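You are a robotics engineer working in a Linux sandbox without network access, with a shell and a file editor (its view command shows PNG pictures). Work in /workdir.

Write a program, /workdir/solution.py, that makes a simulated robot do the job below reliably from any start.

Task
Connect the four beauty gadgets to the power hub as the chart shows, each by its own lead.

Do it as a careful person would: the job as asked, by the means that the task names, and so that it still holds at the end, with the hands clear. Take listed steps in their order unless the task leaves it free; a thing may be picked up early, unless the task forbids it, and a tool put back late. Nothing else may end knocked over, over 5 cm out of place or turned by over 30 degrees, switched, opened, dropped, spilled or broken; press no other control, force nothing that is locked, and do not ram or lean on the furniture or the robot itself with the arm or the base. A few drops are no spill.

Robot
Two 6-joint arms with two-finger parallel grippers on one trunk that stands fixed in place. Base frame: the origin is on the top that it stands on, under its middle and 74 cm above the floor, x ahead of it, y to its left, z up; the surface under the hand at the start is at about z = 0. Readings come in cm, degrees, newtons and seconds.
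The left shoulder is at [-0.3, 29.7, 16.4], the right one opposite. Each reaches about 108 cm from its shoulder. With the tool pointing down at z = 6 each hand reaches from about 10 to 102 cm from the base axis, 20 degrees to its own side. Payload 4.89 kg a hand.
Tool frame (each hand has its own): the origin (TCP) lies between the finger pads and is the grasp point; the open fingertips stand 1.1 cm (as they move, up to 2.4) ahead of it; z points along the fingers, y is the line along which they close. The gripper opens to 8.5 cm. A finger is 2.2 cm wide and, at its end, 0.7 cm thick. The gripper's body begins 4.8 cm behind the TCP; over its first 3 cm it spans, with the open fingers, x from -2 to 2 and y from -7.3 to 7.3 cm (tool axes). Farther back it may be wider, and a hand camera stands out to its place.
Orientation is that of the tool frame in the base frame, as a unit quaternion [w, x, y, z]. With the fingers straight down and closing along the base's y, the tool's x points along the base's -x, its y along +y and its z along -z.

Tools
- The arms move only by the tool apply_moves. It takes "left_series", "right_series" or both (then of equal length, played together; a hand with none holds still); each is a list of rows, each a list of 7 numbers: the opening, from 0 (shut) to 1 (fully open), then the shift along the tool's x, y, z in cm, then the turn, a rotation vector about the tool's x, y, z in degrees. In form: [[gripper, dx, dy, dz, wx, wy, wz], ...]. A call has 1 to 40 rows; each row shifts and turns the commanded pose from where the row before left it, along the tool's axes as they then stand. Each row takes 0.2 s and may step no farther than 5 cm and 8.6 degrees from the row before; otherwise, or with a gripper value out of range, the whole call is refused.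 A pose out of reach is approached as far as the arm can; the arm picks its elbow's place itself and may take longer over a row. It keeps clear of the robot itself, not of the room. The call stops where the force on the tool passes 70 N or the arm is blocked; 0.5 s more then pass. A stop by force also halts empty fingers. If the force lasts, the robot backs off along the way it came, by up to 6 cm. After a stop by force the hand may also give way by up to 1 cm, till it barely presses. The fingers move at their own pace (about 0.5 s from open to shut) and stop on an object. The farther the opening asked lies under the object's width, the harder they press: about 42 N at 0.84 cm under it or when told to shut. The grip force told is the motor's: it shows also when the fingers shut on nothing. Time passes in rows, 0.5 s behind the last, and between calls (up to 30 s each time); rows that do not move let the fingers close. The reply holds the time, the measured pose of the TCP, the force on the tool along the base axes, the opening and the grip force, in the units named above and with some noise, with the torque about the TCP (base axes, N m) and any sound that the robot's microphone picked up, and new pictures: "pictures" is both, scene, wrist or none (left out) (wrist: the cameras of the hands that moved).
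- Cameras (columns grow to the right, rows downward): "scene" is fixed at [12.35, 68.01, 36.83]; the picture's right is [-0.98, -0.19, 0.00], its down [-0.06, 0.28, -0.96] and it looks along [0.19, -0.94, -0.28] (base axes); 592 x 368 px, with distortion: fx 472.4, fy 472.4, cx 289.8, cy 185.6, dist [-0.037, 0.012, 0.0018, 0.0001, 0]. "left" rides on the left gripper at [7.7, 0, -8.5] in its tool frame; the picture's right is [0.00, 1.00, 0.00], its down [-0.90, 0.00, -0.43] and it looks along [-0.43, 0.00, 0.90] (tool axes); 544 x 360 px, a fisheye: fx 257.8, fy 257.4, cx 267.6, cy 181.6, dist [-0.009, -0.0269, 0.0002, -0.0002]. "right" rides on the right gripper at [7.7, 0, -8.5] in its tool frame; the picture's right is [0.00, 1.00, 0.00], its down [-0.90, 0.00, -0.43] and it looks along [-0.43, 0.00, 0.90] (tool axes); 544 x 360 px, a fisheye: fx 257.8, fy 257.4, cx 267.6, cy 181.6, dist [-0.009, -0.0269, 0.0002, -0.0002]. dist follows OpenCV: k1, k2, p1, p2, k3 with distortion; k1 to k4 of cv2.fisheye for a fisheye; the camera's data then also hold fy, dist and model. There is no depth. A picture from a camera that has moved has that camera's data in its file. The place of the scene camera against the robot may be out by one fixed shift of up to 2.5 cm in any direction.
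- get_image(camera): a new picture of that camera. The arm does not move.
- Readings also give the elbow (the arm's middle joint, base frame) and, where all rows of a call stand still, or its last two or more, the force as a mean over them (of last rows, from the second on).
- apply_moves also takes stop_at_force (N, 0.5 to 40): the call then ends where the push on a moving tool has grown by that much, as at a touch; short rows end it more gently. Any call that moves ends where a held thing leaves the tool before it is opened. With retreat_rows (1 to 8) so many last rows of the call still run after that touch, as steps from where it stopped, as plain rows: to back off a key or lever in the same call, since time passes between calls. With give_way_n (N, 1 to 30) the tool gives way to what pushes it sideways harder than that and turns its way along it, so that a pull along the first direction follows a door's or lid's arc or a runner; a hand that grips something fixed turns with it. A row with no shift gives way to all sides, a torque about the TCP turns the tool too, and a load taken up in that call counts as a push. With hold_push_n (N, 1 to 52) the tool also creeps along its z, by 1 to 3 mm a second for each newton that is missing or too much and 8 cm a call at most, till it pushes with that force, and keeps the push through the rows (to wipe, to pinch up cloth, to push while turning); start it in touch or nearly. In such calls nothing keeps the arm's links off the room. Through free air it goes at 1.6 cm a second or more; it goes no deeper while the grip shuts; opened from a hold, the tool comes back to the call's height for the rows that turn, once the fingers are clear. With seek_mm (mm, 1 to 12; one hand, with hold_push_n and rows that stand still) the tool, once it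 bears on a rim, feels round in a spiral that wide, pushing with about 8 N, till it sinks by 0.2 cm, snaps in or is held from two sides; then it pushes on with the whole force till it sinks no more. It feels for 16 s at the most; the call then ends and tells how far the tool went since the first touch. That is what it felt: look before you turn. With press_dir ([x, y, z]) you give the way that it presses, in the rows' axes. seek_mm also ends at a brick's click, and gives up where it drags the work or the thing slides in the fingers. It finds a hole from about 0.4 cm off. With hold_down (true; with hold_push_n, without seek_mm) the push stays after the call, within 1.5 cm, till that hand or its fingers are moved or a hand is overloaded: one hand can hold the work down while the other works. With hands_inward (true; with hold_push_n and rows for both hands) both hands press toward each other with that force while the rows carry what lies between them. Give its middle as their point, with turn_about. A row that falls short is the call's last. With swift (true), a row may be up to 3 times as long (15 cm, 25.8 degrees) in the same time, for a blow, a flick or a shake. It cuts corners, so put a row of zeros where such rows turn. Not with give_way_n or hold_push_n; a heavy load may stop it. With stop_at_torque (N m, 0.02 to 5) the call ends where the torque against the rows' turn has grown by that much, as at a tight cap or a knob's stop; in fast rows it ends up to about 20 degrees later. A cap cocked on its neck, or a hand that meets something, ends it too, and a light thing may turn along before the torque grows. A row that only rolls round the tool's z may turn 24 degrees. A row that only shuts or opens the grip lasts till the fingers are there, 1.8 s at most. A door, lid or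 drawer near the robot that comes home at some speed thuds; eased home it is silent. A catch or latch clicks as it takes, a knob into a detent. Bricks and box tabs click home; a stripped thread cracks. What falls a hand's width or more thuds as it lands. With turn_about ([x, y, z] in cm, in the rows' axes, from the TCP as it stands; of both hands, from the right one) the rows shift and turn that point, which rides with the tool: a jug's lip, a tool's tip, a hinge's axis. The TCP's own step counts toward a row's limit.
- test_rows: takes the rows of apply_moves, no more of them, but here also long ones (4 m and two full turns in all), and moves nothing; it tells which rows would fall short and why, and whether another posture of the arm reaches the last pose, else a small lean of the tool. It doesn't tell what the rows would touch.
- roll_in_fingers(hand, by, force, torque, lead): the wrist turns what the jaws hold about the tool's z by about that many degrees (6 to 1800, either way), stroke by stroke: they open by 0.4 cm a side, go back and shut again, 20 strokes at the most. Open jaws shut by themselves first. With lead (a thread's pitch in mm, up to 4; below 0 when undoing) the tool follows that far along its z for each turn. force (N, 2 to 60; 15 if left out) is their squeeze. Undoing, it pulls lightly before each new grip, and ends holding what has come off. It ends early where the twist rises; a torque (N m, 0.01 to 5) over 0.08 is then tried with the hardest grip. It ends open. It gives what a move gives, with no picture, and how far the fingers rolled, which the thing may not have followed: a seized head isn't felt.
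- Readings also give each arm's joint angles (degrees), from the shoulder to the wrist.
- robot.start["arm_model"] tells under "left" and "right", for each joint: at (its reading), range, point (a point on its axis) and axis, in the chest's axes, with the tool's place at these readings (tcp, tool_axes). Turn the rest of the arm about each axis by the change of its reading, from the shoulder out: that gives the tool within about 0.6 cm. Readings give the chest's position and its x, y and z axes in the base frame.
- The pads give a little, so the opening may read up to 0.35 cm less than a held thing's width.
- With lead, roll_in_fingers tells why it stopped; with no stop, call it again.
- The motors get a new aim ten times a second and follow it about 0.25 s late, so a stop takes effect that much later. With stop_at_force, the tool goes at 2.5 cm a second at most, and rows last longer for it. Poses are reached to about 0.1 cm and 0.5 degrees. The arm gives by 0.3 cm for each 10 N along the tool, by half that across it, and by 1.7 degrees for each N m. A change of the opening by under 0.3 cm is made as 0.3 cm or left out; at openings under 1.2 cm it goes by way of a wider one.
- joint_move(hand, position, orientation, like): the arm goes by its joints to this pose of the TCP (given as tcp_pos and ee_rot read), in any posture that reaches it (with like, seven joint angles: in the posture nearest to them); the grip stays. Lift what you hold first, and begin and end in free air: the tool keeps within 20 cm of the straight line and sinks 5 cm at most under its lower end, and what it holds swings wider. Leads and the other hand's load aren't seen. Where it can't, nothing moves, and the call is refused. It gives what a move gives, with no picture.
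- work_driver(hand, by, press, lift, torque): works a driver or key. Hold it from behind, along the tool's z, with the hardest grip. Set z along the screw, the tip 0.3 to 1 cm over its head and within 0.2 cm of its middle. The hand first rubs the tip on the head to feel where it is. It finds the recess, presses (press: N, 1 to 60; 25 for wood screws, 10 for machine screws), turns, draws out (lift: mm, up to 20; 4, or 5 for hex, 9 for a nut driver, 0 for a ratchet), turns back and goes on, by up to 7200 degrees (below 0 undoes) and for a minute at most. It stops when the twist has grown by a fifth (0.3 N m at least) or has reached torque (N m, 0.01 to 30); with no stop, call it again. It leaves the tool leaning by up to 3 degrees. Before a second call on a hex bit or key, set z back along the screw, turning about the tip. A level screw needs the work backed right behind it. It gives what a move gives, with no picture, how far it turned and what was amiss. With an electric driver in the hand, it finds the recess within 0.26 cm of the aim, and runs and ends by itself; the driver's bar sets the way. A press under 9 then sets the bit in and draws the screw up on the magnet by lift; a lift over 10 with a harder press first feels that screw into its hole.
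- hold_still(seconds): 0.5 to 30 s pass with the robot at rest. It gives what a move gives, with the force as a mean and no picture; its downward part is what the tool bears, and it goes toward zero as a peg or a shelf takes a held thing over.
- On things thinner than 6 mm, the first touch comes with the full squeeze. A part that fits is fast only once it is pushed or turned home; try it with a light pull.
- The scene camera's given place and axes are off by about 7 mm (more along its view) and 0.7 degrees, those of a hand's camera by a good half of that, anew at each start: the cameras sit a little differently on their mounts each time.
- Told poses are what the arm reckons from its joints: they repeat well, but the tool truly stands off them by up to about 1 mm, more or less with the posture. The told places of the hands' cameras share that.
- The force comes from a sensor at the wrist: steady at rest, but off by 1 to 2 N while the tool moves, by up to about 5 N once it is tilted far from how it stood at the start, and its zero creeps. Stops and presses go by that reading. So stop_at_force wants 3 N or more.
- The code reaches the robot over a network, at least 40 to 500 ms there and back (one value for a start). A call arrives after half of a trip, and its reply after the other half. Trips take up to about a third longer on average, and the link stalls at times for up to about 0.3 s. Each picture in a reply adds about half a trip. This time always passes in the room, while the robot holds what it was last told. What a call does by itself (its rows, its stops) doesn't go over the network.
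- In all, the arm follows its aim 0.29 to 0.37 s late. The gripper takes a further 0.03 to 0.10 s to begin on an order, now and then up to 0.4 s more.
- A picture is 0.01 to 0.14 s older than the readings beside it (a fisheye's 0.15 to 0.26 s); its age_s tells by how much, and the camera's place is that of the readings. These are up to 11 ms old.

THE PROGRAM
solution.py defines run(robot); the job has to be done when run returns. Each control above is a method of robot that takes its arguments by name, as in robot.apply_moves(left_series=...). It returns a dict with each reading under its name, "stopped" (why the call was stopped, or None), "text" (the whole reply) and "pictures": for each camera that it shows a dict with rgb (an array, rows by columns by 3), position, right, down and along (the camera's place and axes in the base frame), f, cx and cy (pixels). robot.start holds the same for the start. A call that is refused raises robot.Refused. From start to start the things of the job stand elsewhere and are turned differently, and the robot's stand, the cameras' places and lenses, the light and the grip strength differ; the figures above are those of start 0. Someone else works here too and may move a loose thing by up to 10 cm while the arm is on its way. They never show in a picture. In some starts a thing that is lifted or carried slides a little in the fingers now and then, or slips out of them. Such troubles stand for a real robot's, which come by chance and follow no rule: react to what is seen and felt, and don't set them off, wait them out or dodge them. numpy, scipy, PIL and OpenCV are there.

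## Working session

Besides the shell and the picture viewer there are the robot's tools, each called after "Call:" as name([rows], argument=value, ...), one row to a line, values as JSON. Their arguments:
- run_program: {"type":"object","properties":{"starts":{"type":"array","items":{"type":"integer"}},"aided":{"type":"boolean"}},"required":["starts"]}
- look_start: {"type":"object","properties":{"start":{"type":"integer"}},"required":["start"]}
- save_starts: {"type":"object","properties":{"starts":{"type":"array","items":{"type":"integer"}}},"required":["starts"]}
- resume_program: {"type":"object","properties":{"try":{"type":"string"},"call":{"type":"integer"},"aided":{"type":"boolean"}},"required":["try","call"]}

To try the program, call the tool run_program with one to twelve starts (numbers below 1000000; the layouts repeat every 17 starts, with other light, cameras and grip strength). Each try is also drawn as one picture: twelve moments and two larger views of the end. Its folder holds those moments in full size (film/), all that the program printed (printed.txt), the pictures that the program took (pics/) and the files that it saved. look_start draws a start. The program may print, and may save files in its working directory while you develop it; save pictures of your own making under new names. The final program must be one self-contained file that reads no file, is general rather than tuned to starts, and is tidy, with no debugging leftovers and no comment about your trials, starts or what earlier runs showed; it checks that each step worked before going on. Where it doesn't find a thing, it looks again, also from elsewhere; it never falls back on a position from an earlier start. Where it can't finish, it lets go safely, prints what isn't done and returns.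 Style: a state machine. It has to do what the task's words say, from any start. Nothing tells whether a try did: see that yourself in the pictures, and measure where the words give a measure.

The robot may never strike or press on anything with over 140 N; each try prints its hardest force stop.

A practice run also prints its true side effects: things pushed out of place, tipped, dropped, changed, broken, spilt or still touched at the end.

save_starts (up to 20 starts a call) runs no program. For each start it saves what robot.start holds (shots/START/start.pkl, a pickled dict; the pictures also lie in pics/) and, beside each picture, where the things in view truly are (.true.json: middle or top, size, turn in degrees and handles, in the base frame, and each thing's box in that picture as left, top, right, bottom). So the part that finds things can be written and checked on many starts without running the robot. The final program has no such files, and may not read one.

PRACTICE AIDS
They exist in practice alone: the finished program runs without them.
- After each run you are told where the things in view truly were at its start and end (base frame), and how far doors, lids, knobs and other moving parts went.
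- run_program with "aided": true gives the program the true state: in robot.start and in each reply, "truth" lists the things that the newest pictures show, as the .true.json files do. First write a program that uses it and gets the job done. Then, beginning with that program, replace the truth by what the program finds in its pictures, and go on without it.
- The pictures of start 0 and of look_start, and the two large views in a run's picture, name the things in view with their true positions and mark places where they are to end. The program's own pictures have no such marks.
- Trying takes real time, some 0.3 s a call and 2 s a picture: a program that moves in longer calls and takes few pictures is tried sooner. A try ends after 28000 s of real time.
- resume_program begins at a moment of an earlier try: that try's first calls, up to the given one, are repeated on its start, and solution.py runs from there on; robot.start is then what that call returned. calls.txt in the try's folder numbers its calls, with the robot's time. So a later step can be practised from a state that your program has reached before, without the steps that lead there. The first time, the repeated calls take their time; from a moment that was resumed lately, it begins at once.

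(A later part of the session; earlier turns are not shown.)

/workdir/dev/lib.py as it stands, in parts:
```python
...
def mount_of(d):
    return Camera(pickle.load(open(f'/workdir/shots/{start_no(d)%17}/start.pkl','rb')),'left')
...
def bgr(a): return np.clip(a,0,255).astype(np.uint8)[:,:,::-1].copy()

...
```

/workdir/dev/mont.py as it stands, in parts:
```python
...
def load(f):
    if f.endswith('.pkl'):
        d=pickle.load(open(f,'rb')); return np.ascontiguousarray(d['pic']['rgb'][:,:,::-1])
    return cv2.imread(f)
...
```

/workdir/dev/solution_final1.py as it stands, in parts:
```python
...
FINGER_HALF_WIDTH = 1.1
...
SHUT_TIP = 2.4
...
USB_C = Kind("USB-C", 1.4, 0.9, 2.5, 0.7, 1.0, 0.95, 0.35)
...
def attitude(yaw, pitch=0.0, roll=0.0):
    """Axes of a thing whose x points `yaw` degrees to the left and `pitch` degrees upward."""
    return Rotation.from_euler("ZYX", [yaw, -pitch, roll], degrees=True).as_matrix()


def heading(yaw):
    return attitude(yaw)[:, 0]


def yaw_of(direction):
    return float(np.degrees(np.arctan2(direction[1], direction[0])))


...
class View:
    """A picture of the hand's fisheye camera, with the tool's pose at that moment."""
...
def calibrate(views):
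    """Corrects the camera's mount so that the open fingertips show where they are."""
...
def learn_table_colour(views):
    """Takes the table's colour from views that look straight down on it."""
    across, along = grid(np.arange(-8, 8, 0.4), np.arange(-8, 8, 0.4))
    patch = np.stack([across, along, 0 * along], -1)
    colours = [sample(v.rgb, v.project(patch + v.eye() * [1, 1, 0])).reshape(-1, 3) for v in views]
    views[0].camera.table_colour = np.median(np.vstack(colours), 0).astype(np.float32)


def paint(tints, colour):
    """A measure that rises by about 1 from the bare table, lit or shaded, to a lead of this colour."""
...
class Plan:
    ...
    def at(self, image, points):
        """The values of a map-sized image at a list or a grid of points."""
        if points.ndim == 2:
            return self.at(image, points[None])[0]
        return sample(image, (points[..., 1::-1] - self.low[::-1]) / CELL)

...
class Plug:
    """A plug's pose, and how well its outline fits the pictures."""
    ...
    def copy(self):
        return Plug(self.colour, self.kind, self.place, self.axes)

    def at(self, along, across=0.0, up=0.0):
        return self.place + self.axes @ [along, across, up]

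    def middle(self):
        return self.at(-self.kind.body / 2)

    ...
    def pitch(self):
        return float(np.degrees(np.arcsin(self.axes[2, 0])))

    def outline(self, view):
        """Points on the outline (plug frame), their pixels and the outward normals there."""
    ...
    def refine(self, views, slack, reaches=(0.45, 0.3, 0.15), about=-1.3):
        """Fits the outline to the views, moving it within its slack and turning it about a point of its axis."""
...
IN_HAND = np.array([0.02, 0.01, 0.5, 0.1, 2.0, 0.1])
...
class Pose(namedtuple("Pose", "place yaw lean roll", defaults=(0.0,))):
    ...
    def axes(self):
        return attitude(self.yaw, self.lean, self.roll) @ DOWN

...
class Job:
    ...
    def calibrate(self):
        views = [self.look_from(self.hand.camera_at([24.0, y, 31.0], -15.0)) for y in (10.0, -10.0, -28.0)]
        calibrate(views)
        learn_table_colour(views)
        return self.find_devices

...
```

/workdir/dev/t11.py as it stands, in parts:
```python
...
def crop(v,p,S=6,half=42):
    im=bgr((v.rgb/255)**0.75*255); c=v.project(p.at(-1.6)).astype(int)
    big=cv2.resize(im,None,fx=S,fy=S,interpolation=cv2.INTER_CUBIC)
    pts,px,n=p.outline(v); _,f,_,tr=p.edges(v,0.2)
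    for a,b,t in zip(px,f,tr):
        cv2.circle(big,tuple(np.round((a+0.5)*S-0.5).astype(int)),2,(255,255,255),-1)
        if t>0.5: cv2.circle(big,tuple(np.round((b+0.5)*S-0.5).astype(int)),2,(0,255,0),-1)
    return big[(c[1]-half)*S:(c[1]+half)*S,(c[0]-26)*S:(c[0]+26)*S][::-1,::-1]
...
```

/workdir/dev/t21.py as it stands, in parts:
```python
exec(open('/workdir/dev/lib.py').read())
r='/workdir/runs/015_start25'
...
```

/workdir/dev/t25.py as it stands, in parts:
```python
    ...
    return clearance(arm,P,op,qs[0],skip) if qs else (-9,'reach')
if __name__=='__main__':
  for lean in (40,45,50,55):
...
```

```bash
cd /workdir; sed -n 360,700p src/50_job.py; cat src/05_debug.py
```

```text
        """Takes the cord where nothing else lies and lifts it till the free plugs hang from the fingers.

        A lead that is to be plugged in next is taken a little off its middle, so that its plugs land apart.
        """
        hand, lead = self.hand, self.moved
        lead.moves += 1
        was = lead.line[lead.handle()]
        plan = self.table_plan(self.plan.views + [self.look_down(was + [3, 0, 0], 22.0)])
        lead.find(plan)
        trace("== move", lead.colour, "for", self.lead.colour, "handle", was[:2].round(), "moves", lead.moves)  #DBG
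        if lead.line is None or np.linalg.norm(lead.line - was, axis=1).min() > 1.5:
            trace("GONE")  #DBG
            return self.survey
        opening, aside = CORD_ROOM + 2 * SIDE_GAP, 1.8 * (lead is self.lead and lead.is_loose())
        for (index, tangent), lean, turn in itertools.product(lead.holds(plan, aside), (0, 15, -15), (0, 180)):
            legs = np.array([index, (len(lead.line) - index) * lead.is_loose()])
            plugs = np.average(lead.line[[8, -8]], 0, legs ** 2.0)
            length = STEP * legs.max() + lead.is_loose() * (LEAD_LENGTH - STEP * len(lead.line)) / 2
            path = arc(plugs, lead.line[index], length, tangent + turn, lean)
            if all(self.is_clear(pose, opening) for pose in path) and hand.reaches(path[0].shifted(8 * UP), *path[::3]):
                break
        else:
            trace("NO HOLD")  #DBG
            return self.survey
        hand.move(path[0].raised_to(hand.place[2]), path[0].shifted(2 * UP), opening=opening)
        hand.move(path[0], step=0.5, stop_at_force=SNAG)
        width = hand.grip(0.0)
        trace("cord", index, len(lead.line), path[0].place, round(path[0].yaw), lean, "w", width)  #DBG
        self.hanging = length, (-90 if lead.is_loose() else 180) + turn
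        if 0.03 < width < 0.5:
            if hand.move(*path[1:], step=2.0, stop_at_force=SNAG):
                return self.lay_cord
            hand.move(*[pose for pose in path[:0:-1] if pose.place[2] < hand.place[2]], step=2.0)
        lead.failed_holds.append(lead.line[index])
        hand.grip(opening)
        return self.survey

    def landings(self, lead, ends):
        """Places to lay the plugs for these ends, the best first: clear of other cords, and near their ports."""
        aim = (ends[0].port() if len(ends) == 1 else np.mean(lead.ports(), 0)) * [1, 1, 0] - [9.5, 0, 0]
        xs, ys = grid(np.arange(-5.4, 3.31, 0.3), np.linspace(-1, 1, 41) * (2.6 if len(ends) == 1 else 5.5))
        room, others = np.stack([xs, ys, 0 * xs], -1), self.plan.leads - self.plan.masks[lead.colour]

        def cost(place):
            distance = np.linalg.norm(place - aim) * (0.8 if lead is self.lead else 0.3)
            crowding = 300 * self.plan.at(others, place + room).mean()
            return distance + crowding + (self.in_the_way(lead, place) if len(ends) == 2 else 0.0)

        return sorted((np.array([self.front() - gap, y, 0.0])
                       for gap in (7.0, 9.5, 12.0, 14.5) for y in np.arange(-42.0, 35.0)), key=cost)

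    def in_the_way(self, lead, place):
        """How much a loose lead would be in the way of the others if its plugs lay at a place."""
        shape, others = place + [(x, y, 0) for x in range(-17, 4, 4) for y in (-4, 0, 4)], self.others_lying(lead)
        cost = sum(12.0 for other in others if gap_to(other.line[::5], shape) < 1.0)
        if lead is self.lead:
            return cost
        hindered = [other for other in others if gap_to(other.loop(), shape) < 3.0]
        return 2 * cost + sum(100.0 if other is self.lead else 6.0 for other in hindered)

    def lay_cord(self):
        """Sets the hanging plugs down and draws the cord back from them, so that they point at the devices."""
        hand, lead, (length, yaw) = self.hand, self.moved, self.hanging
        for place, lean in itertools.product(self.landings(lead, lead.open_ends())[:80], (0, 15, -15)):
            path = arc(place, place - [0.83 * length, 0, 0], length, yaw, lean)
            path = [pose.shifted(0.5 * UP) for pose in reversed(path)]
            if all(self.is_clear(pose, 2.0) for pose in path[::3]) and hand.reaches(*path[::3]):
                break
        else:
            trace("NO LANDING")  #DBG
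            path = [hand.pose(), hand.pose().raised_to(3.5)]
        trace("lay at", place[:2].round(), lean, "w", hand.width())  #DBG
        if hand.move(path[0], step=2.0, rest=3, stop_at_force=SNAG):
            hand.move(*path[1:], step=1.5, stop_at_force=SNAG)
            self.laid = lead
        else:
            hand.move(hand.pose().raised_to(5.0), step=2.0, stop_at_force=SNAG)
        hand.grip(CORD_ROOM + 2 * SIDE_GAP)
        return self.survey

    # ---- states: taking a plug

    def inspect(self):
        """Looks at the chosen plug from straight above, and again from just over the hold."""
        lead, was = self.lead, self.plug.middle()
        lead.tries += 1
        trace("==", lead.colour, "plug at", was[:2].round(), "try", lead.tries)  #DBG
        view = self.look_down(was - [2, 0, 0], 22.0)
        plan = Plan([view], was - 13, (min(was[0] + 13, self.front() - 0.3), was[1] + 13))
        plugs = [plug for plug in lead.plugs_on(plan)
                 if np.linalg.norm(plug.middle() - was) < (1.0 if lead.is_loose() else 5.0)]
        if not plugs:
            trace("GONE")  #DBG
            return self.survey
        plug = plugs[0]
        lead.plugs = [plug if other is self.plug else other for other in lead.plugs]
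        self.plug, self.way = plug, way_in(plan, plug)[0]
        opening = max(end.kind.width for end in lead.open_ends()) + 2 * SIDE_GAP
        poses = [on_table(plug.at(HOLD_AT), plug.yaw(), LEAN, height) for height in (5.2, 0.13)]
        if not (all(self.is_clear(pose, opening) for pose in poses) and self.hand.reaches(*poses)):
            trace("NO HOLD")  #DBG
            self.moved = lead
            return self.take_cord
        close = self.hand.look(poses[0].shifted(2 * UP), poses[0], opening=opening)
        plug.refine([view, close], PROPPED)
        trace("plug", plug.kind.name, plug.place, "ypr", Rotation.from_matrix(plug.axes).as_euler("ZYX", degrees=True).round().tolist(), "fit", plug.fit, "way", self.way)  #DBG
        return self.grasp if plug.fit > 0.3 else self.survey

    def grasp(self):
        """Comes down where no cord lies, slides forward along the plug to the hold, and shuts the fingers.

        The width between the fingers tells which plug of the lead it is.
        """
        hand, lead, plug, opening = self.hand, self.lead, self.plug, self.hand.opening
        raised = plug.middle()[2] - plug.kind.height / 2
        hold = on_table(plug.at(HOLD_AT), plug.yaw(), LEAN, 0.13 + max(0.0, raised - 0.5))
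        down = on_table(plug.at(HOLD_AT - self.way), plug.yaw(), LEAN)
        if not self.is_clear(down, opening):
            down = hold
        hand.move(down.raised_to(hand.place[2]), down.shifted(2 * UP), step=2.5)
        hand.move(down, hold, step=0.5, rest=1, stop_at_force=8)
        if np.linalg.norm(hand.place - hold.place) > 0.4:
            trace("NOT LANDED", hand.place - hold.place)  #DBG
            return self.survey
        width = hand.grip(0.0)
        ends = sorted(lead.open_ends(), key=lambda end: abs(end.port()[1] - plug.place[1]))
        if len(lead.plugs) == 2:
            ends.sort(key=lambda end: end.port()[1], reverse=plug is lead.plugs[0])
        flat = [end for end in ends if abs(width - end.kind.width + 0.03) < 0.14]
        on_edge = [end for end in ends if abs(width - end.kind.height) < 0.14]
        trace("grasp", "-", "width", width, "raised", raised, *map(str, flat[:1]))  #DBG
        if not flat + on_edge:
            hand.grip(opening)
            return self.survey
        self.end, self.taken_at = (flat + on_edge)[0], hand.pose()
        front, pitch = plug.place, plug.pitch()
        if raised < 0.18 and abs(pitch) < 6:
            front, pitch = front * [1, 1, 0] + UP * self.end.kind.height / 2, 0.0
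        self.hold(front, attitude(self.taken_at.yaw, pitch))
        return self.carry if flat else self.put_down

    def hold(self, front, axes):
        """Notes how a plug with this pose sits between the shut fingers."""
        place, tool = self.hand.measured()
        self.held = Plug(self.end.colour, self.end.kind, (front - place) @ tool * [1, 0, 1], tool.T @ axes)

    def lift(self):
        """Draws the held plug back from under any cord and lifts it. False if it is caught on something."""
        start = self.hand.pose()
        back = -heading(start.yaw) * self.is_clear(start.shifted(-1.5 * heading(start.yaw)), self.hand.width())
        path = [start.shifted(1.5 * back + height * UP) for height in (0.6, CARRY_HEIGHT)]
        if abs(start.yaw) > 30 and path[-1].place[0] > self.front() - 10:
            path.append(path[-1].shifted([self.front() - 10 - path[-1].place[0], 0, 0]))
        return self.hand.move(*path, step=1.5, stop_at_force=SNAG)

    def put_down(self):
        """Lays the held plug on a free place, pointing at the devices; one that is held on edge is tipped over."""
        hand = self.hand
        if hand.place[2] < self.taken_at.place[2] + 1:
            self.lift()
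        else:
            now = hand.pose()
            hand.move(now.shifted([-2.5, 0, 0]), now.shifted([-4, 0, 2]), step=1.5, stop_at_force=2 * SNAG)
        on_edge = hand.width() < self.held.kind.width - 0.25
        roll, height = ((-1) ** self.lead.tries * 40.0, 1.9) if on_edge else (0.0, 0.6)
        poses = (fingertips_at(place + UP * height, 0.0, LEAN, roll) for place in self.landings(self.lead, [self.end]))
        goal = next(pose for pose in poses if self.is_clear(pose, 3.0))
        trace("PUT DOWN", goal.place, "on edge", on_edge)  #DBG
        hand.move(goal.raised_to(hand.place[2]), step=2.0, stop_at_force=SNAG)
        hand.move(hand.pose().raised_to(goal.place[2]), step=0.5, stop_at_force=SNAG)
        hand.grip(self.held.kind.width + 1.2)
        hand.move(hand.pose().shifted(-4 * hand.axes[:, 2]), step=1.5)
        return self.survey

    # ---- states: plugging in

    def held_plug(self):
        place, axes = self.hand.measured()
        return Plug(self.held.colour, self.held.kind, place + axes @ self.held.place, axes @ self.held.axes)

    def before_port(self, gap, across=0.0, up=0.0):
        """The tool's pose with the plug level and its tip this far in front of its port."""
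        yaw = self.end.device.yaw
        place = self.end.port() + attitude(yaw) @ [-gap - self.held.kind.tip, across, up]
        pose = Pose(place, yaw, float(np.degrees(np.arctan2(self.held.axes[2, 0], -self.held.axes[0, 0]))))
        return pose.shifted(-pose.axes() @ self.held.place)

    def depth(self):
        """How far the held plug's tip is behind the device's face, unless it has slid in the fingers."""
        return float((self.held_plug().at(self.held.kind.tip) - self.end.port()) @ heading(self.end.device.yaw))

    def carry(self):
        over = self.before_port(3.0).raised_to(self.taken_at.place[2] + CARRY_HEIGHT)
        self.pokes = self.presses = 0
        return self.align if self.lift() and self.hand.move(over, step=2.0, stop_at_force=SNAG) else self.put_down

    def align(self):
        """Holds the plug before its port, and sees in one picture how it sits in the fingers and where the port is."""
        hand, end = self.hand, self.end
        view = hand.look(self.before_port(1.1), step=0.7, stop_at_force=2 * SNAG)
        if hand.width() < end.kind.height - 0.3:
            trace("DROPPED", hand.width())  #DBG
            hand.grip(2.0)
            return self.survey
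        thought = self.held_plug()
        plug = thought.copy()
        plug.in_hand = True
        plug.refine([view], IN_HAND, (0.6, 0.35, 0.2))
        askew = abs(plug.at(end.kind.tip)[2] - thought.at(end.kind.tip)[2])
        window = (end.kind.width / 2 - 0.05, end.kind.socket_height / 2 + 0.25)
        port, likeness = port_near(view, end.port(), end.device.yaw, end.kind, (0.35, 0.8), window)
        off = view.at_height(view.project(port), PORT_HEIGHT) - end.port()
        trace("align w", hand.width(), "mid", (plug.middle() - thought.middle())[2], "tip", askew, "pitch", plug.pitch(), "fit", plug.fit, "port", (end.port() + off)[:2], off[:2], likeness)  #DBG
        if plug.fit < 0.3 or askew > 0.26 + 0.04 * self.lead.tries or abs(hand.width() - end.kind.width) > 0.2:
            return self.put_down
        if hand.was_stopped() or likeness < (0.55 if np.linalg.norm(off) < 0.3 else 0.8):
            self.port_lost = True
            return self.put_down
        end.device.place = end.device.place + off
        if abs(plug.middle()[2] - thought.middle()[2]) > 0.16:
            self.hold(plug.place, plug.axes)
        return self.insert

    def push(self, aim, gives_up, steady=False):
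        """Pushes toward the port in steps, giving way sideways. True if the plug was heard to snap home.

        The arm sinks under the load. A steady push makes up for that, since a plug that is tilted jams.
        """
        hand, into, line = self.hand, heading(self.end.device.yaw), aim.place
        snaps, home, force = hand.snaps, False, 0.0
        log = []  #DBG
        for _ in range(12):
            moved = hand.move(aim, step=0.25, rest=2, loaded=True, stop_at_force=35)
            if force < FIRM:
                self.entered = self.depth()
            force = -float(hand.force() @ into)
            log.append(f"{self.depth():.2f}/{force:.0f}" + (f"({hand.measured()[0][2] - line[2]:+.2f})" if steady else "") + "!" * (hand.snaps > snaps))  #DBG
            if home or not moved or force > MOST_PUSH - 3 or hand.snaps == snaps and gives_up(force, self.depth()):
                break
            home = hand.snaps > snaps
            step = 0.2 if home else min(0.35, (MOST_PUSH - force) / STIFFNESS)
            aside = hand.force() / 70 - steady * (hand.measured()[0] - line)
            aim = aim.shifted(into * (step - aside @ into) + aside)
        trace("  push", self.pokes, *log, (self.held_plug().at(self.end.kind.tip) - self.end.port())[1:], hand.force()[1:].round())  #DBG
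        hand.move(hand.pose()._replace(place=hand.measured()[0]), step=0.5, rest=1, loaded=True)
        return hand.snaps > snaps

    def insert(self):
        """Pushes the plug in. Where its tip meets the face, it tries again a little to one side."""
        end, ready = self.end, self.before_port(0.35, *SEARCH[self.pokes])
        self.hand.move(ready, step=0.5, rest=1, stop_at_force=2 * SNAG)
        if self.push(ready.shifted(heading(ready.yaw) * 0.75),
                     lambda force, depth: force > 21 and (depth < 0.25 or depth > self.entered + 0.2) or depth > 4):
            self.note_home(self.depth() - end.kind.tip - 0.3)
            return self.release
        if 0.25 < self.entered < 3:
            return self.press_home
        self.pokes += 1
        self.hand.move(self.before_port(0.6, *SEARCH[self.pokes - 1]), step=0.5)
        return self.align if self.pokes < len(SEARCH) else self.put_down

    def press_home(self):
        """The plug is part of the way in but slides in the fingers: they take it behind its body and push there."""
        hand, end, kind, yaw = self.hand, self.end, self.end.kind, self.end.device.yaw
        self.presses += 1
        tip = end.port() + heading(yaw) * self.entered
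        hand.grip(kind.width + 0.8)
        view = hand.look(fingertips_at(tip - heading(yaw) * 3.5 + 3.5 * UP, yaw, LEAN), step=1.0)
        guesses = [Plug(end.colour, kind, tip - axes[:, 0] * kind.tip, axes)
                   for axes in (attitude(yaw, droop) for droop in (0, 7, 14))]
        plug = max((plug.refine([view], IN_PORT, about=0.6 * kind.tip) for plug in guesses), key=lambda plug: plug.fit)
        trace("PRESS HOME", self.entered, "fit", plug.fit, "yaw", plug.yaw(), "droop", plug.pitch(), plug.at(kind.tip) - end.port())  #DBG
        if plug.fit < 0.3:
            return self.survey
        entered = float((plug.at(kind.tip) - end.port()) @ heading(yaw))
        hull = hand_hull(0.0)
        lean = next(lean for lean in np.arange(PRESS_LEAN, 90) if not end.device.holds(
            fingertips_at(end.plug().at(-kind.body - 1, 0, -0.7), yaw, lean).carrying(hull), 0.25).any())
        behind = fingertips_at(plug.at(-kind.body - 1.35, 0, -0.7), yaw, lean + plug.pitch())
        hand.move(behind.shifted(2 * UP), behind, step=0.7, stop_at_force=SNAG)
        trace("  lean", lean, hand.measured()[0] - behind.place)  #DBG
        if 0.4 < hand.grip(0.0) < kind.width + 0.2:
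            self.hold(plug.place, attitude(yaw, plug.pitch()))
            level = self.before_port(-entered, *SEARCH[self.presses - 1])
            hand.move(level, step=0.3, rest=1, stop_at_force=2 * SNAG)
            trace("  relief", hand.width(), hand.force())  #DBG
            if self.push(level.shifted(heading(yaw) * 0.5), lambda force, depth: depth > entered + 1.3, True):
                self.note_home(entered - kind.tip + 0.2)
        else: trace("  relief MISSED", hand.width())  #DBG
        self.entered = entered
        return self.release if end.home or self.presses == MOST_PRESSES else self.press_home

    def note_home(self, slid):
        """Notes that the plug is home, and that the push may have slid its device back, as far as the rail."""
        device, self.end.home = self.end.device, True
        device.place = device.at(max(0.0, min(slid, self.front() + 0.15 - device.place[0])))

    def release(self):
        """Lets go of the plug in its port, and goes on to the lead's other plug if that is still to do."""
        hand, lead = self.hand, self.lead
        self.end.taken = True
        hand.grip(self.end.kind.width + 0.8)
        hand.move(hand.pose().shifted(-3 * hand.axes[:, 2]), step=1.0)
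        lead.plugs = [plug for plug in lead.plugs if plug is not self.plug]
        if not (lead.plugs and lead.open_ends()):
            return self.survey
        self.plug = lead.plugs[0]
        return self.inspect

    def finish(self):
        """Sets down what the hand may still hold, leaves it open and clear, and tells what is not done."""
        hand = self.hand
        if hand.opening == 0:
            hand.move(hand.pose().raised_to(3.0), step=1.0, stop_at_force=SNAG)
            hand.grip(hand.width() + 1.0)
        hand.move(hand.pose().raised_to(max(hand.place[2], 22.0)))
        hand.grip(FULL_OPENING)
        for end in self.ends:
            if not end.home:
                print("Not done:", end)


def run(robot):
    Job(robot).run()
import pickle  #DBG
_N = [0]  #DBG
_LOG = lambda: open("log.txt", "a")  #DBG
def trace(*a): print(f"[{_N[0]}]", *[np.round(x, 2).tolist() if isinstance(x, (np.ndarray, float, np.floating)) else x for x in a], file=_LOG(), flush=True)  #DBG
def keep(v):  #DBG
    _N[0] += 1  #DBG
    d = dict(v.__dict__); d["rgb"] = v.rgb.astype(np.uint8); d["camera"] = dict(v.camera.__dict__)  #DBG
    pickle.dump(d, open(f"v{_N[0]:03d}.pkl", "wb"))  #DBG
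def spy(job, tag):  #DBG
    if "truth" not in job.robot.start: return  #DBG
    seen = {}  #DBG
    for cam in ("left", "scene"):  #DBG
        seen.update({t["name"]: t for t in job.robot.get_image(camera=cam)["truth"]})  #DBG
        if job.stray.model.name in seen: break  #DBG
    t = seen.get(job.stray.model.name)  #DBG
    trace("    true", tag, t and {k: t[k] for k in t if k not in ("name", "size", "box", "handles")}, job.hand.measured()[0])  #DBG
```

```bash
cd /workdir; cat > /tmp/z.py <<'E'
from PIL import Image,ImageDraw
ns=[321,341,361,381,401,421,441,448,455,475]
m=Image.new('RGB',(5*360,2*450))
for i,n in enumerate(ns):
    im=Image.open(f'runs/032_start112/pics/{n}_left.png').convert('RGB').crop((230,190,310,290)).resize((360,450),Image.LANCZOS)
    im=im.point(lambda v:min(255,int(v*1.6)))
    ImageDraw.Draw(im).text((2,2),str(n),fill='yellow')
    m.paste(im,((i%5)*360,(i//5)*450))
m.save('/tmp/z.png')
E
python3 /tmp/z.py; cat src/30_devices.py | sed -n 1,125p; cat runs/032_start112/pics/321_left.json
```

```text
# ---------------------------------------------------------------- finding devices and their ports

def hue_match(tints, model):
    """1 where the colour is the device's, 0 where it is not."""
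    logs = np.log(tints + 0.02)
    gap = np.hypot(logs[..., 0] - logs[..., 1] - model.hue[0], logs[..., 2] - logs[..., 1] - model.hue[1])
    reach = 0.07 + 0.25 * np.hypot(*model.hue)
    return np.clip(2 * (1.25 - gap / reach), 0, 1) * (tints[..., 1] > 0.3)


def on_face(middle, yaw, across, up):
    """Points on an upright face that is seen when looking toward `yaw`."""
    across, up = grid(np.asarray(across, float), np.asarray(up, float))
    return middle + across[..., None] * attitude(yaw)[:, 1] + up[..., None] * UP


def port_near(view, place, yaw, kind, reach=(0.3, 0.3), window=(1.1, 0.65)):
    """The dark opening nearest in shape to a port, within `reach` of a place on a face. Also its likeness."""
    step = 0.04
    across, up = (step * np.arange(-round(half / step), round(half / step) + 1) for half in np.add(reach, window))
    face = on_face(place, yaw, across, up)
    grey = view.tints(face).mean(-1)
    y, z = grid(*(step * np.arange(-round(half / step), round(half / step) + 1) for half in window))
    y, z = np.abs(y) / kind.socket_width * 2, np.abs(z) / kind.socket_height * 2
    shape = blur(((np.hypot(y, z) if kind is BARREL else np.maximum(y, z)) > 1).astype(np.float32), 2.0)
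    likeness = cv2.matchTemplate(grey, shape, cv2.TM_CCOEFF_NORMED)
    i, j = np.unravel_index(np.argmax(likeness), likeness.shape)
    patch = np.s_[i:i + shape.shape[0], j:j + shape.shape[1]]
    bright, dark = np.median(grey[patch][shape > 0.9]), np.median(grey[patch][shape < 0.4])
    weight = np.clip((bright - grey[patch]) / max(bright - dark, 1e-3) - 0.3, 1e-6, 0.4) * (shape < 0.97) + 1e-9
    middle = (face[patch] * weight[..., None]).sum((0, 1)) / weight.sum()
    return middle, float(likeness[i, j]) if dark < 0.8 * bright else 0.0


class Device:
    """The hub or a gadget: the middle of its face at port height, and the heading into that face."""

    def __init__(self, model, place=None, yaw=0.0):
        self.model, self.place, self.yaw = model, place, yaw

    def is_found(self):
        return self.place is not None

    def at(self, depth=0.0, across=0.0, height=PORT_HEIGHT):
        return self.place + attitude(self.yaw) @ [depth, across, height - PORT_HEIGHT]

    def port(self, number):
        return self.at(across=self.model.ports[number][0])

    def holds(self, points, margin):
        """Which points lie in the device, or within the margin of it."""
        depth, across, _ = np.moveaxis((points - self.place) @ attitude(self.yaw), -1, 0)
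        top = self.model.top
        height = np.where(depth > top.depth - top.half_depth - margin, top.height, BASE_HEIGHT)
        return ((depth > -margin) & (depth < BASE_DEPTH + margin)
                & (np.abs(across) < self.model.width / 2 + margin) & (points[..., 2] < height + margin))

    def handle(self):
        return self.at(*self.model.handle[:3])

    def top_holds(self):
        """Poses of a hand that holds the gadget from above, the best first."""
        handle = self.model.handle
        for share, yaw in itertools.product((1.0, 0.5, 0.0, -0.5), handle.yaws):
            pose = on_table(self.handle(), self.yaw + yaw, share * handle.lean, handle.height)
            yield pose._replace(roll=handle.roll)

    def solids(self):
        """Points on the rounded corners of the base, and around the upper part."""
        top, half = self.model.top, np.array([BASE_DEPTH, self.model.width, BASE_HEIGHT]) / 2
        ways = np.array(list(itertools.product((-3, -1, 1, 3), repeat=3)))
        base = np.sign(ways) * (half - ROUNDING) + ROUNDING * ways / np.linalg.norm(ways, axis=1, keepdims=True)
        upper = [(*point, z) for point in ring(0, 1)[:, 1:] * top[2:4] + top[:2] for z in (BASE_HEIGHT, top.height)]
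        return [self.at(height=0.0) + solid @ attitude(self.yaw).T for solid in (base + half * (1, 0, 1), upper)]

    def likeness(self, view):
        """How well the device's colour fills its face and ends at the face's borders."""
        half = self.model.width / 2
        inside = on_face(self.place, self.yaw, np.linspace(0.9 - half, half - 0.9, 15), (-2.0, -0.9, 0.8, 2.3))
        beside = on_face(self.place, self.yaw, (-half - 0.5, half + 0.5), (-1.5, -0.5, 0.5))
        below = on_face(self.place, self.yaw, np.linspace(1 - half, half - 1, 9), (-PORT_HEIGHT - 0.7,))
        if view.sees(inside).mean() < 0.6:
            return 0.0
        filled = hue_match(view.tints(inside), self.model)[view.sees(inside)].mean()
        return float(filled - 0.5 * hue_match(view.tints(beside), self.model).mean()
                     - hue_match(view.tints(below), self.model).mean())

    def squared_yaw(self, view):
        """The heading that makes the line where the face meets the table sharpest."""
        half, hue = self.model.width / 2 - 1.3, np.array(self.model.hue)
        across, ups = np.linspace(-half, half, 60), np.arange(-0.9, 0.9, 0.05) - PORT_HEIGHT
        yaws, sharpness = self.yaw + np.arange(-14, 14.1, 0.5), []
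        for yaw in yaws:
            logs = np.log(view.tints(on_face(self.place, yaw, across, ups)) + 0.02)
            own = np.clip((logs[..., ::2] - logs[..., 1:2]) @ hue / (hue @ hue), -0.5, 1.5).mean(0)
            sharpness.append(np.sum((own[3:] - own[:-3]) ** 2))
        weight = np.maximum(sharpness - np.percentile(sharpness, 75), 1e-9)
        return float(weight @ yaws / weight.sum())


def dark_spots(view):
    """Where small dark spots in the picture would be if they were ports."""
    grey = blur(view.rgb.mean(2), 0.7)
    contrast = 1 - grey / (cv2.morphologyEx(grey, cv2.MORPH_CLOSE, np.ones((13, 13), np.uint8)) + 1)
    stats, middles = cv2.connectedComponentsWithStats((contrast > 0.22).astype(np.uint8))[2:]
    small = (stats[:, cv2.CC_STAT_AREA] >= 4) & (stats[:, 2:4].max(1) < 30)
    spots = view.at_height(middles[small], PORT_HEIGHT)
    offset = spots - view.eye()
    return spots[view.sees(spots) & (offset[:, 0] > 10) & (np.linalg.norm(offset, axis=1) < 42)]


def find_device(views, model):
    """The device, if one of the views shows a free port in its face; else None."""
    best, best_score = None, 1.55
    for view in views:
        for spot in dark_spots(view):
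            if hue_match(view.tints(on_face(spot, 0, (-1.4, -1.1, 1.1, 1.4), (-0.3, 0.3))), model).mean() < 0.5:
                continue
            for across, kind in model.ports:
                port, likeness = port_near(view, spot, 0.0, kind)
                if likeness < 0.6:
                    continue
                port = view.at_height(view.project(port), PORT_HEIGHT)
{"position": [29.12, -22.29, 11.52], "right": [0.0137, 0.9999, 0.0018], "down": [0.7611, -0.0115, 0.6486], "along": [0.6486, -0.0075, -0.7612], "f": 257.8, "cx": 267.6, "cy": 181.6, "fy": 257.4, "dist": [-0.009, -0.0269, 0.0002, -0.0002], "model": "fisheye", "age_s": 0.237}
```

View /tmp/z.png

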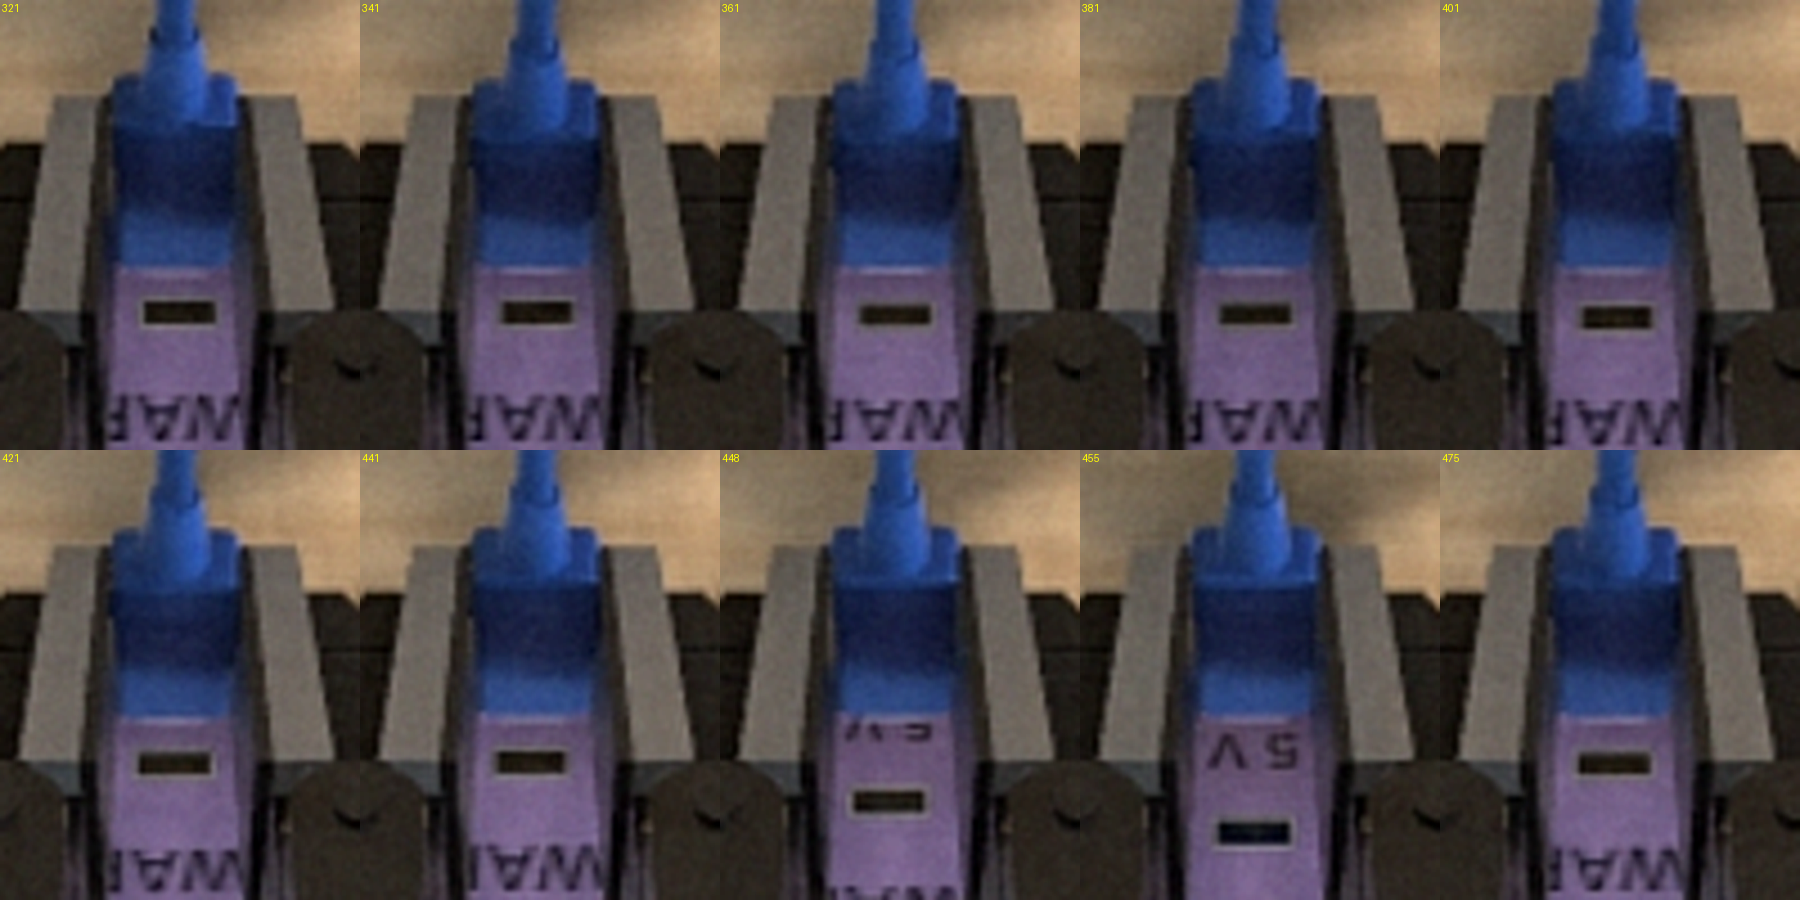

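```bash
cd /workdir; cat dev/lib.py | head -60; ls runs/032_start112/pics | head -20; ls runs/030_start113 | head; sed -n 1,168p src/40_hand.py
```

```text
import glob,pickle,json,sys,re
for _f in sorted(glob.glob('/workdir/src/*.py')): exec(compile(open(_f).read(),_f,'exec'))
DATA=sorted(glob.glob('/workdir/runs/00[89]_start*'))
def start_no(d): return int(re.search(r'start(\d+)',d).group(1))
def mount_of(d):
    return Camera(pickle.load(open(f'/workdir/shots/{start_no(d)%17}/start.pkl','rb')),'left')
def loadv(d,n,m):
    p=pickle.load(open(f'{d}/{n}.pkl','rb')); return View(p['pic'],m,p['last']['left_width'])
def truth(d): return pickle.load(open(d+'/truth.pkl','rb'))
def bgr(a): return np.clip(a,0,255).astype(np.uint8)[:,:,::-1].copy()

def setup(d):
    m=mount_of(d); vs=[loadv(d,f'top{i}',m) for i in range(3)]; calibrate(vs); learn_table_colour(vs); return m,vs
def true_plugs(d):
    out=[]
    for t in truth(d):
        if 'plug' in t['name']:
            k={1.2:BARREL,1.8:USB_A,1.4:USB_C}[t['size'][0]]
            out.append((t['name'].split()[0],k,np.array(t['centre']),t['yaw']+90,t['tilt']))
    return out
def V(run,n):
    d=pickle.load(open(f'{run}/v{n:03d}.pkl','rb')); v=View.__new__(View); v.__dict__.update(d)
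    c=Camera.__new__(Camera); c.__dict__.update(d['camera']); v.camera=c; v.rgb=v.rgb.astype(np.float32); return v
000_left.json
000_left.png
000_right.json
000_right.png
000_scene.json
000_scene.png
005_left.json
005_left.png
006_left.json
006_left.png
007_left.json
007_left.png
009_left.json
009_left.png
010_left.json
010_left.png
012_left.json
012_left.png
013_left.json
013_left.png
calls.txt
film
film.png
log.txt
pics
printed.txt
solution.py
v001.pkl
v002.pkl
v003.pkl


# ---------------------------------------------------------------- moving the hand

class Pose(namedtuple("Pose", "place yaw lean roll", defaults=(0.0,))):
    """A pose of the tool: the TCP, the heading, the fingers' lean toward it and the roll about it."""

    def axes(self):
        return attitude(self.yaw, self.lean, self.roll) @ DOWN

    def carrying(self, points):
        """Where points of the tool frame are."""
        return self.place + points @ self.axes().T

    def shifted(self, by):
        return self._replace(place=self.place + by)

    def raised_to(self, height):
        return self.shifted(UP * (height - self.place[2]))

    def turned_about(self, point, turn):
        return self._replace(place=point + attitude(turn) @ (self.place - point), yaw=self.yaw + turn)


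def pose_of(place, axes, near=0.0):
    """The pose with these tool axes, its heading counted within half a turn of another."""
    yaw, pitch, roll = Rotation.from_matrix(axes @ DOWN).as_euler("ZYX", degrees=True)
    return Pose(place, near + wrap(yaw - near), -pitch, roll)


def fingertips_at(place, yaw, lean, roll=0.0):
    """The pose that puts the nearly shut fingertips at a place."""
    pose = Pose(np.asarray(place, float), yaw, lean, roll)
    return pose.shifted(-SHUT_TIP * pose.axes()[:, 2])


def on_table(place, yaw, lean, height=0.13):
    """The pose over a place with the lowest corner of the fingertips at a height, within the wrist's range."""
    dip = FINGER_HALF_WIDTH * abs(np.sin(np.radians(lean)))
    return fingertips_at(place * [1, 1, 0] + UP * (height + dip), (yaw + 235) % 360 - 235, lean)


def arc(plugs, cord, length, yaw, lean):
    """Poses that lift a cord from the table in an arc about its plugs, till that length of it hangs over them."""
    radius, angles = np.linalg.norm((cord - plugs)[:2]), np.linspace(0, np.pi / 2, 7)
    heights = radius * np.sin(angles) + (length + 3.5 - radius) * (angles / angles[-1]) ** 7
    return [on_table(plugs + (cord - plugs) * np.cos(angle), yaw, lean, height)
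            for angle, height in zip(angles, heights)]


def hand_hull(opening):
    """Points on the outside of the fingers, the gripper's body, the camera and the wrist (tool frame)."""
    half = opening / 2
    side = [(x, half + y, z) for x in (-1.1, 1.1) for y, z in ((0, 2.4), (0.8, 2.4), (1.3, 1.0), (1.3, -0.5))]
    side += [(x, y, z) for x in (-2, 2) for y, z in ((half + 2.3, -1.3), (half / 2 + 4.4, -3.4), (7, -5.3), (7, -7.5))]
    points = side + [(x, -y, z) for x, y, z in side]
    points += [(7.7 + x, y, -8.5 + z) for x in (-2, 2.5) for y in (-2.5, 2.5) for z in (-2.5, 1.5)]
    points += [(-6, y, z) for y in (-2, 2) for z in (-12.7, -8.3)]
    wrist = [np.roll(ring(z, radius), -1, 1) for z, radius in ((-8, 4), (-13, 4), (-19, 5), (-30, 4.3))]
    return np.vstack([points] + wrist)


class Hand:
    """One hand, moved through poses in the base frame. It keeps track of the pose that it was last told."""

    def __init__(self, robot, side):
        self.robot, self.side, self.reply = robot, side, robot.start
        self.camera = Camera(robot.start, side)
        self.place, self.axes = self.measured()
        self.yaw, self.opening = 0.0, FULL_OPENING
        self.snaps = 0

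    def measured(self):
        return np.array(self.reply[self.side + "_tcp_pos"], float), axes_of(self.reply[self.side + "_ee_rot"])

    def force(self):
        return np.array(self.reply.get(self.side + "_mean force", self.reply[self.side + "_wrist_force"]), float)

    def was_stopped(self):
        return bool(self.reply["stopped"])

    def width(self):
        return float(self.reply[self.side + "_width"])

    def pose(self):
        return pose_of(self.place, self.axes, self.yaw)

    def path(self, goals, step, turn):
        poses, last = [], self.pose()
        for goal in goals:
            swing = np.abs(np.subtract(goal[1:], last[1:])).sum()
            count = int(max(1, np.ceil(np.linalg.norm(goal.place - last.place) / step), np.ceil(swing / turn)))
            for share in np.arange(1, count + 1) / count:
                poses.append(Pose(*(a + share * (b - a) for a, b in zip(last, goal))))
            last = goal
        return poses

    def rows(self, poses):
        rows, place, axes = [], self.place, self.axes
        for pose in poses:
            change = np.append((pose.place - place) @ axes, np.degrees(rotvec_of(axes.T @ pose.axes())))
            rows.append([self.opening / FULL_OPENING] + change.round(5).tolist())
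            place, axes = pose.place, pose.axes()
        return rows

    def reaches(self, *goals):
        rows = self.rows(self.path(goals, 60.0, 90.0))
        return "every row is in reach" in self.robot.test_rows(**{self.side + "_series": rows})["text"]

    def move(self, *goals, opening=None, step=4.0, turn=8.0, rest=0, loaded=False, **options):
        """Goes through the poses and rests there for some rows. False if it was stopped or fell short."""
        if opening is not None:
            self.opening = float(np.clip(opening, 0, FULL_OPENING))
        poses = self.path(goals, step, turn)
        poses += [poses[-1] if poses else self.pose()] * rest
        pictures = options.pop("pictures", "none")
        while poses:
            now, poses = poses[:40], poses[40:]
            self.reply = self.robot.apply_moves(**{self.side + "_series": self.rows(now)}, **options,
                                                pictures="none" if poses else pictures)
            text = self.reply["text"]
            self.snaps += any(line.startswith("heard") and "snap" in line for line in text.splitlines())
            trace("call", str(self.reply["stopped"]).replace("the force on the tool", "force")[15:85], [l[:110] for l in text.splitlines() if not l.startswith(("time_s", "left_", "right_", "chest", "stop"))], self.measured()[0].round(1)) if self.reply["stopped"] or "leant" in text or "out of reach" in text or "heard" in text and "heard: snap\n" not in text + "\n" else 0  #DBG
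            place, axes = self.measured()
            if self.reply["stopped"] or "out of reach" in text:
                self.yaw = min(now, key=lambda pose: np.linalg.norm(pose.axes() - axes)).yaw
                self.place, self.axes = place, axes
                return False
            self.place, self.axes, self.yaw = now[-1].place, now[-1].axes(), now[-1].yaw
            if not loaded:
                self.place = self.place + 0.3 * (place - self.place)
                self.axes = self.axes @ turned(0.3 * rotvec_of(self.axes.T @ axes))
        return True

    def grip(self, opening):
        self.move(opening=opening, rest=2, loaded=True)
        return self.width()

    def look(self, *goals, **options):
        """Moves, comes to rest and takes a picture."""
        self.move(*goals, rest=2, pictures="wrist", **options)
        pictures = self.reply.get("pictures") or {}
        if self.side not in pictures or self.reply["stopped"]:
            pictures = self.robot.get_image(camera=self.side)["pictures"]
        view = View(pictures[self.side], self.camera, self.width())
        keep(view)  #DBG
        return view

    def swing(self, pose, like):
        """Goes to a pose by the joints, in the posture nearest to the given joint angles."""
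        orientation = np.roll(Rotation.from_matrix(pose.axes()).as_quat(), 1)
        self.reply = self.robot.joint_move(hand=self.side, position=pose.place.tolist(),
                                           orientation=orientation.tolist(), like=like)
        (self.place, self.axes), self.yaw = self.measured(), pose.yaw

    def pose_at(self, angles):
        """The tool's pose at given joint angles."""
        model = self.robot.start["arm_model"][self.side]
        axes, shift = np.eye(3), np.array(self.robot.start["chest position"], float)
        for angle, at, axis, point in zip(angles, model["at"], model["axis"], np.array(model["point"])):
            turn = turned(np.radians(angle - at) * np.array(axis))
            shift, axes = shift + axes @ (point - turn @ point), axes @ turn
        return pose_of(shift + axes @ model["tcp"], axes @ np.array(model["tool_axes"]).T)

    def camera_at(self, place, lean, yaw=0.0):
        """The pose that puts the camera at a place."""
        pose = Pose(np.asarray(place, float), yaw, lean)
        return pose.shifted(-pose.axes() @ self.camera.told_place)
```

```bash
cd /workdir; cat > dev/t40.py <<'E'
exec(open('/workdir/dev/lib.py').read())
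from PIL import Image
def pic(run,n,side='left'):
    p=json.load(open(f'{run}/pics/{n:03d}_{side}.json')); p['rgb']=np.array(Image.open(f'{run}/pics/{n:03d}_{side}.png').convert('RGB')); return p
def camera_of(run):
    m=mount_of(run)
    ns=sorted(int(f.split('/')[-1][:3]) for f in glob.glob(run+'/pics/*_left.png'))[1:4]
    vs=[View(pic(run,n),m,8.52) for n in ns]; calibrate(vs); learn_table_colour(vs); return m
if __name__=='__main__':
    run='/workdir/runs/032_start112'; m=camera_of(run); print(m.error.round(2),m.table_colour)
    tiles=[]
    for n in [321,341,361,381,401,421,441,448,455,475,249]:
        v=View(pic(run,n),m,1.37)
        col='blue' if n!=249 else 'yellow'
        tips=v.tcp+v.axes[:,2]*SHUT_TIP
        yaw=yaw_of(-v.axes[:,0])
        front=tips+heading(yaw)*1.45; front[2]=tips[2]-(0.13+FINGER_HALF_WIDTH*np.sin(np.radians(15)))+0.45
        thought=Plug(col,USB_C,front,attitude(yaw))
        plug=thought.copy(); plug.in_hand=True; thought.in_hand=True
        plug.refine([v],IN_HAND,(0.6,0.35,0.2))
        print(n,'mid',round((plug.middle()-thought.middle())[2],2),'tip',round(plug.at(0.7)[2]-thought.at(0.7)[2],2),'pitch',round(plug.pitch(),1),'fit',round(plug.fit,2),thought.at(0.7).round(2))
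        S=5; x0,y0=230,190
        im=cv2.resize(bgr(v.rgb*1.6)[y0:y0+80,x0:x0+76],None,fx=S,fy=S,interpolation=cv2.INTER_CUBIC)
        pt=cv2.resize(bgr(np.repeat(paint(v.rgb/m.table_colour,col)[...,None]*255,3,2))[y0:y0+80,x0:x0+76],None,fx=S,fy=S,interpolation=cv2.INTER_CUBIC)
        for P,c in ((thought,(0,255,0)),(plug,(0,0,255))):
            for q in P.outline(v)[1]:
                for I in (im,pt): cv2.circle(I,(int((q[0]-x0+.5)*S),int((q[1]-y0+.5)*S)),2,c,-1)
        tiles.append(np.vstack([im,pt]))
    cv2.imwrite('/tmp/z.png',np.hstack([tiles[i] for i in (0,2,6,9,10)]))
E
python3 dev/t40.py
```

```text
[-0.01 -0.08  0.11  0.06  0.11  0.  ] [139.51562  114.270996  84.64746 ]
321 mid 0.36 tip 0.73 pitch 11.1 fit 0.74 [ 41.46 -22.47   2.97]
341 mid 0.43 tip 0.65 pitch 6.4 fit 0.7 [ 41.48 -22.43   2.97]
361 mid 0.38 tip 0.83 pitch 13.3 fit 0.6 [ 41.45 -22.47   2.99]
381 mid 0.36 tip 0.83 pitch 13.7 fit 0.58 [ 41.55 -22.41   2.9 ]
401 mid 0.45 tip 0.8 pitch 10.2 fit 0.67 [ 41.39 -22.44   2.95]
421 mid 0.43 tip 0.7 pitch 7.9 fit 0.63 [ 41.55 -22.4    2.87]
441 mid 0.41 tip 0.66 pitch 7.3 fit 0.75 [ 41.49 -22.32   2.97]
448 mid 0.08 tip 0.1 pitch 0.6 fit 0.91 [ 41.44 -22.34   2.44]
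455 mid 0.08 tip 0.11 pitch 1.0 fit 0.82 [ 41.59 -22.4    1.9 ]
475 mid 0.4 tip 0.73 pitch 9.8 fit 0.69 [ 41.54 -22.39   2.98]
249 mid 0.02 tip 0.05 pitch 0.9 fit 0.96 [ 41.43 -32.91   2.92]
```

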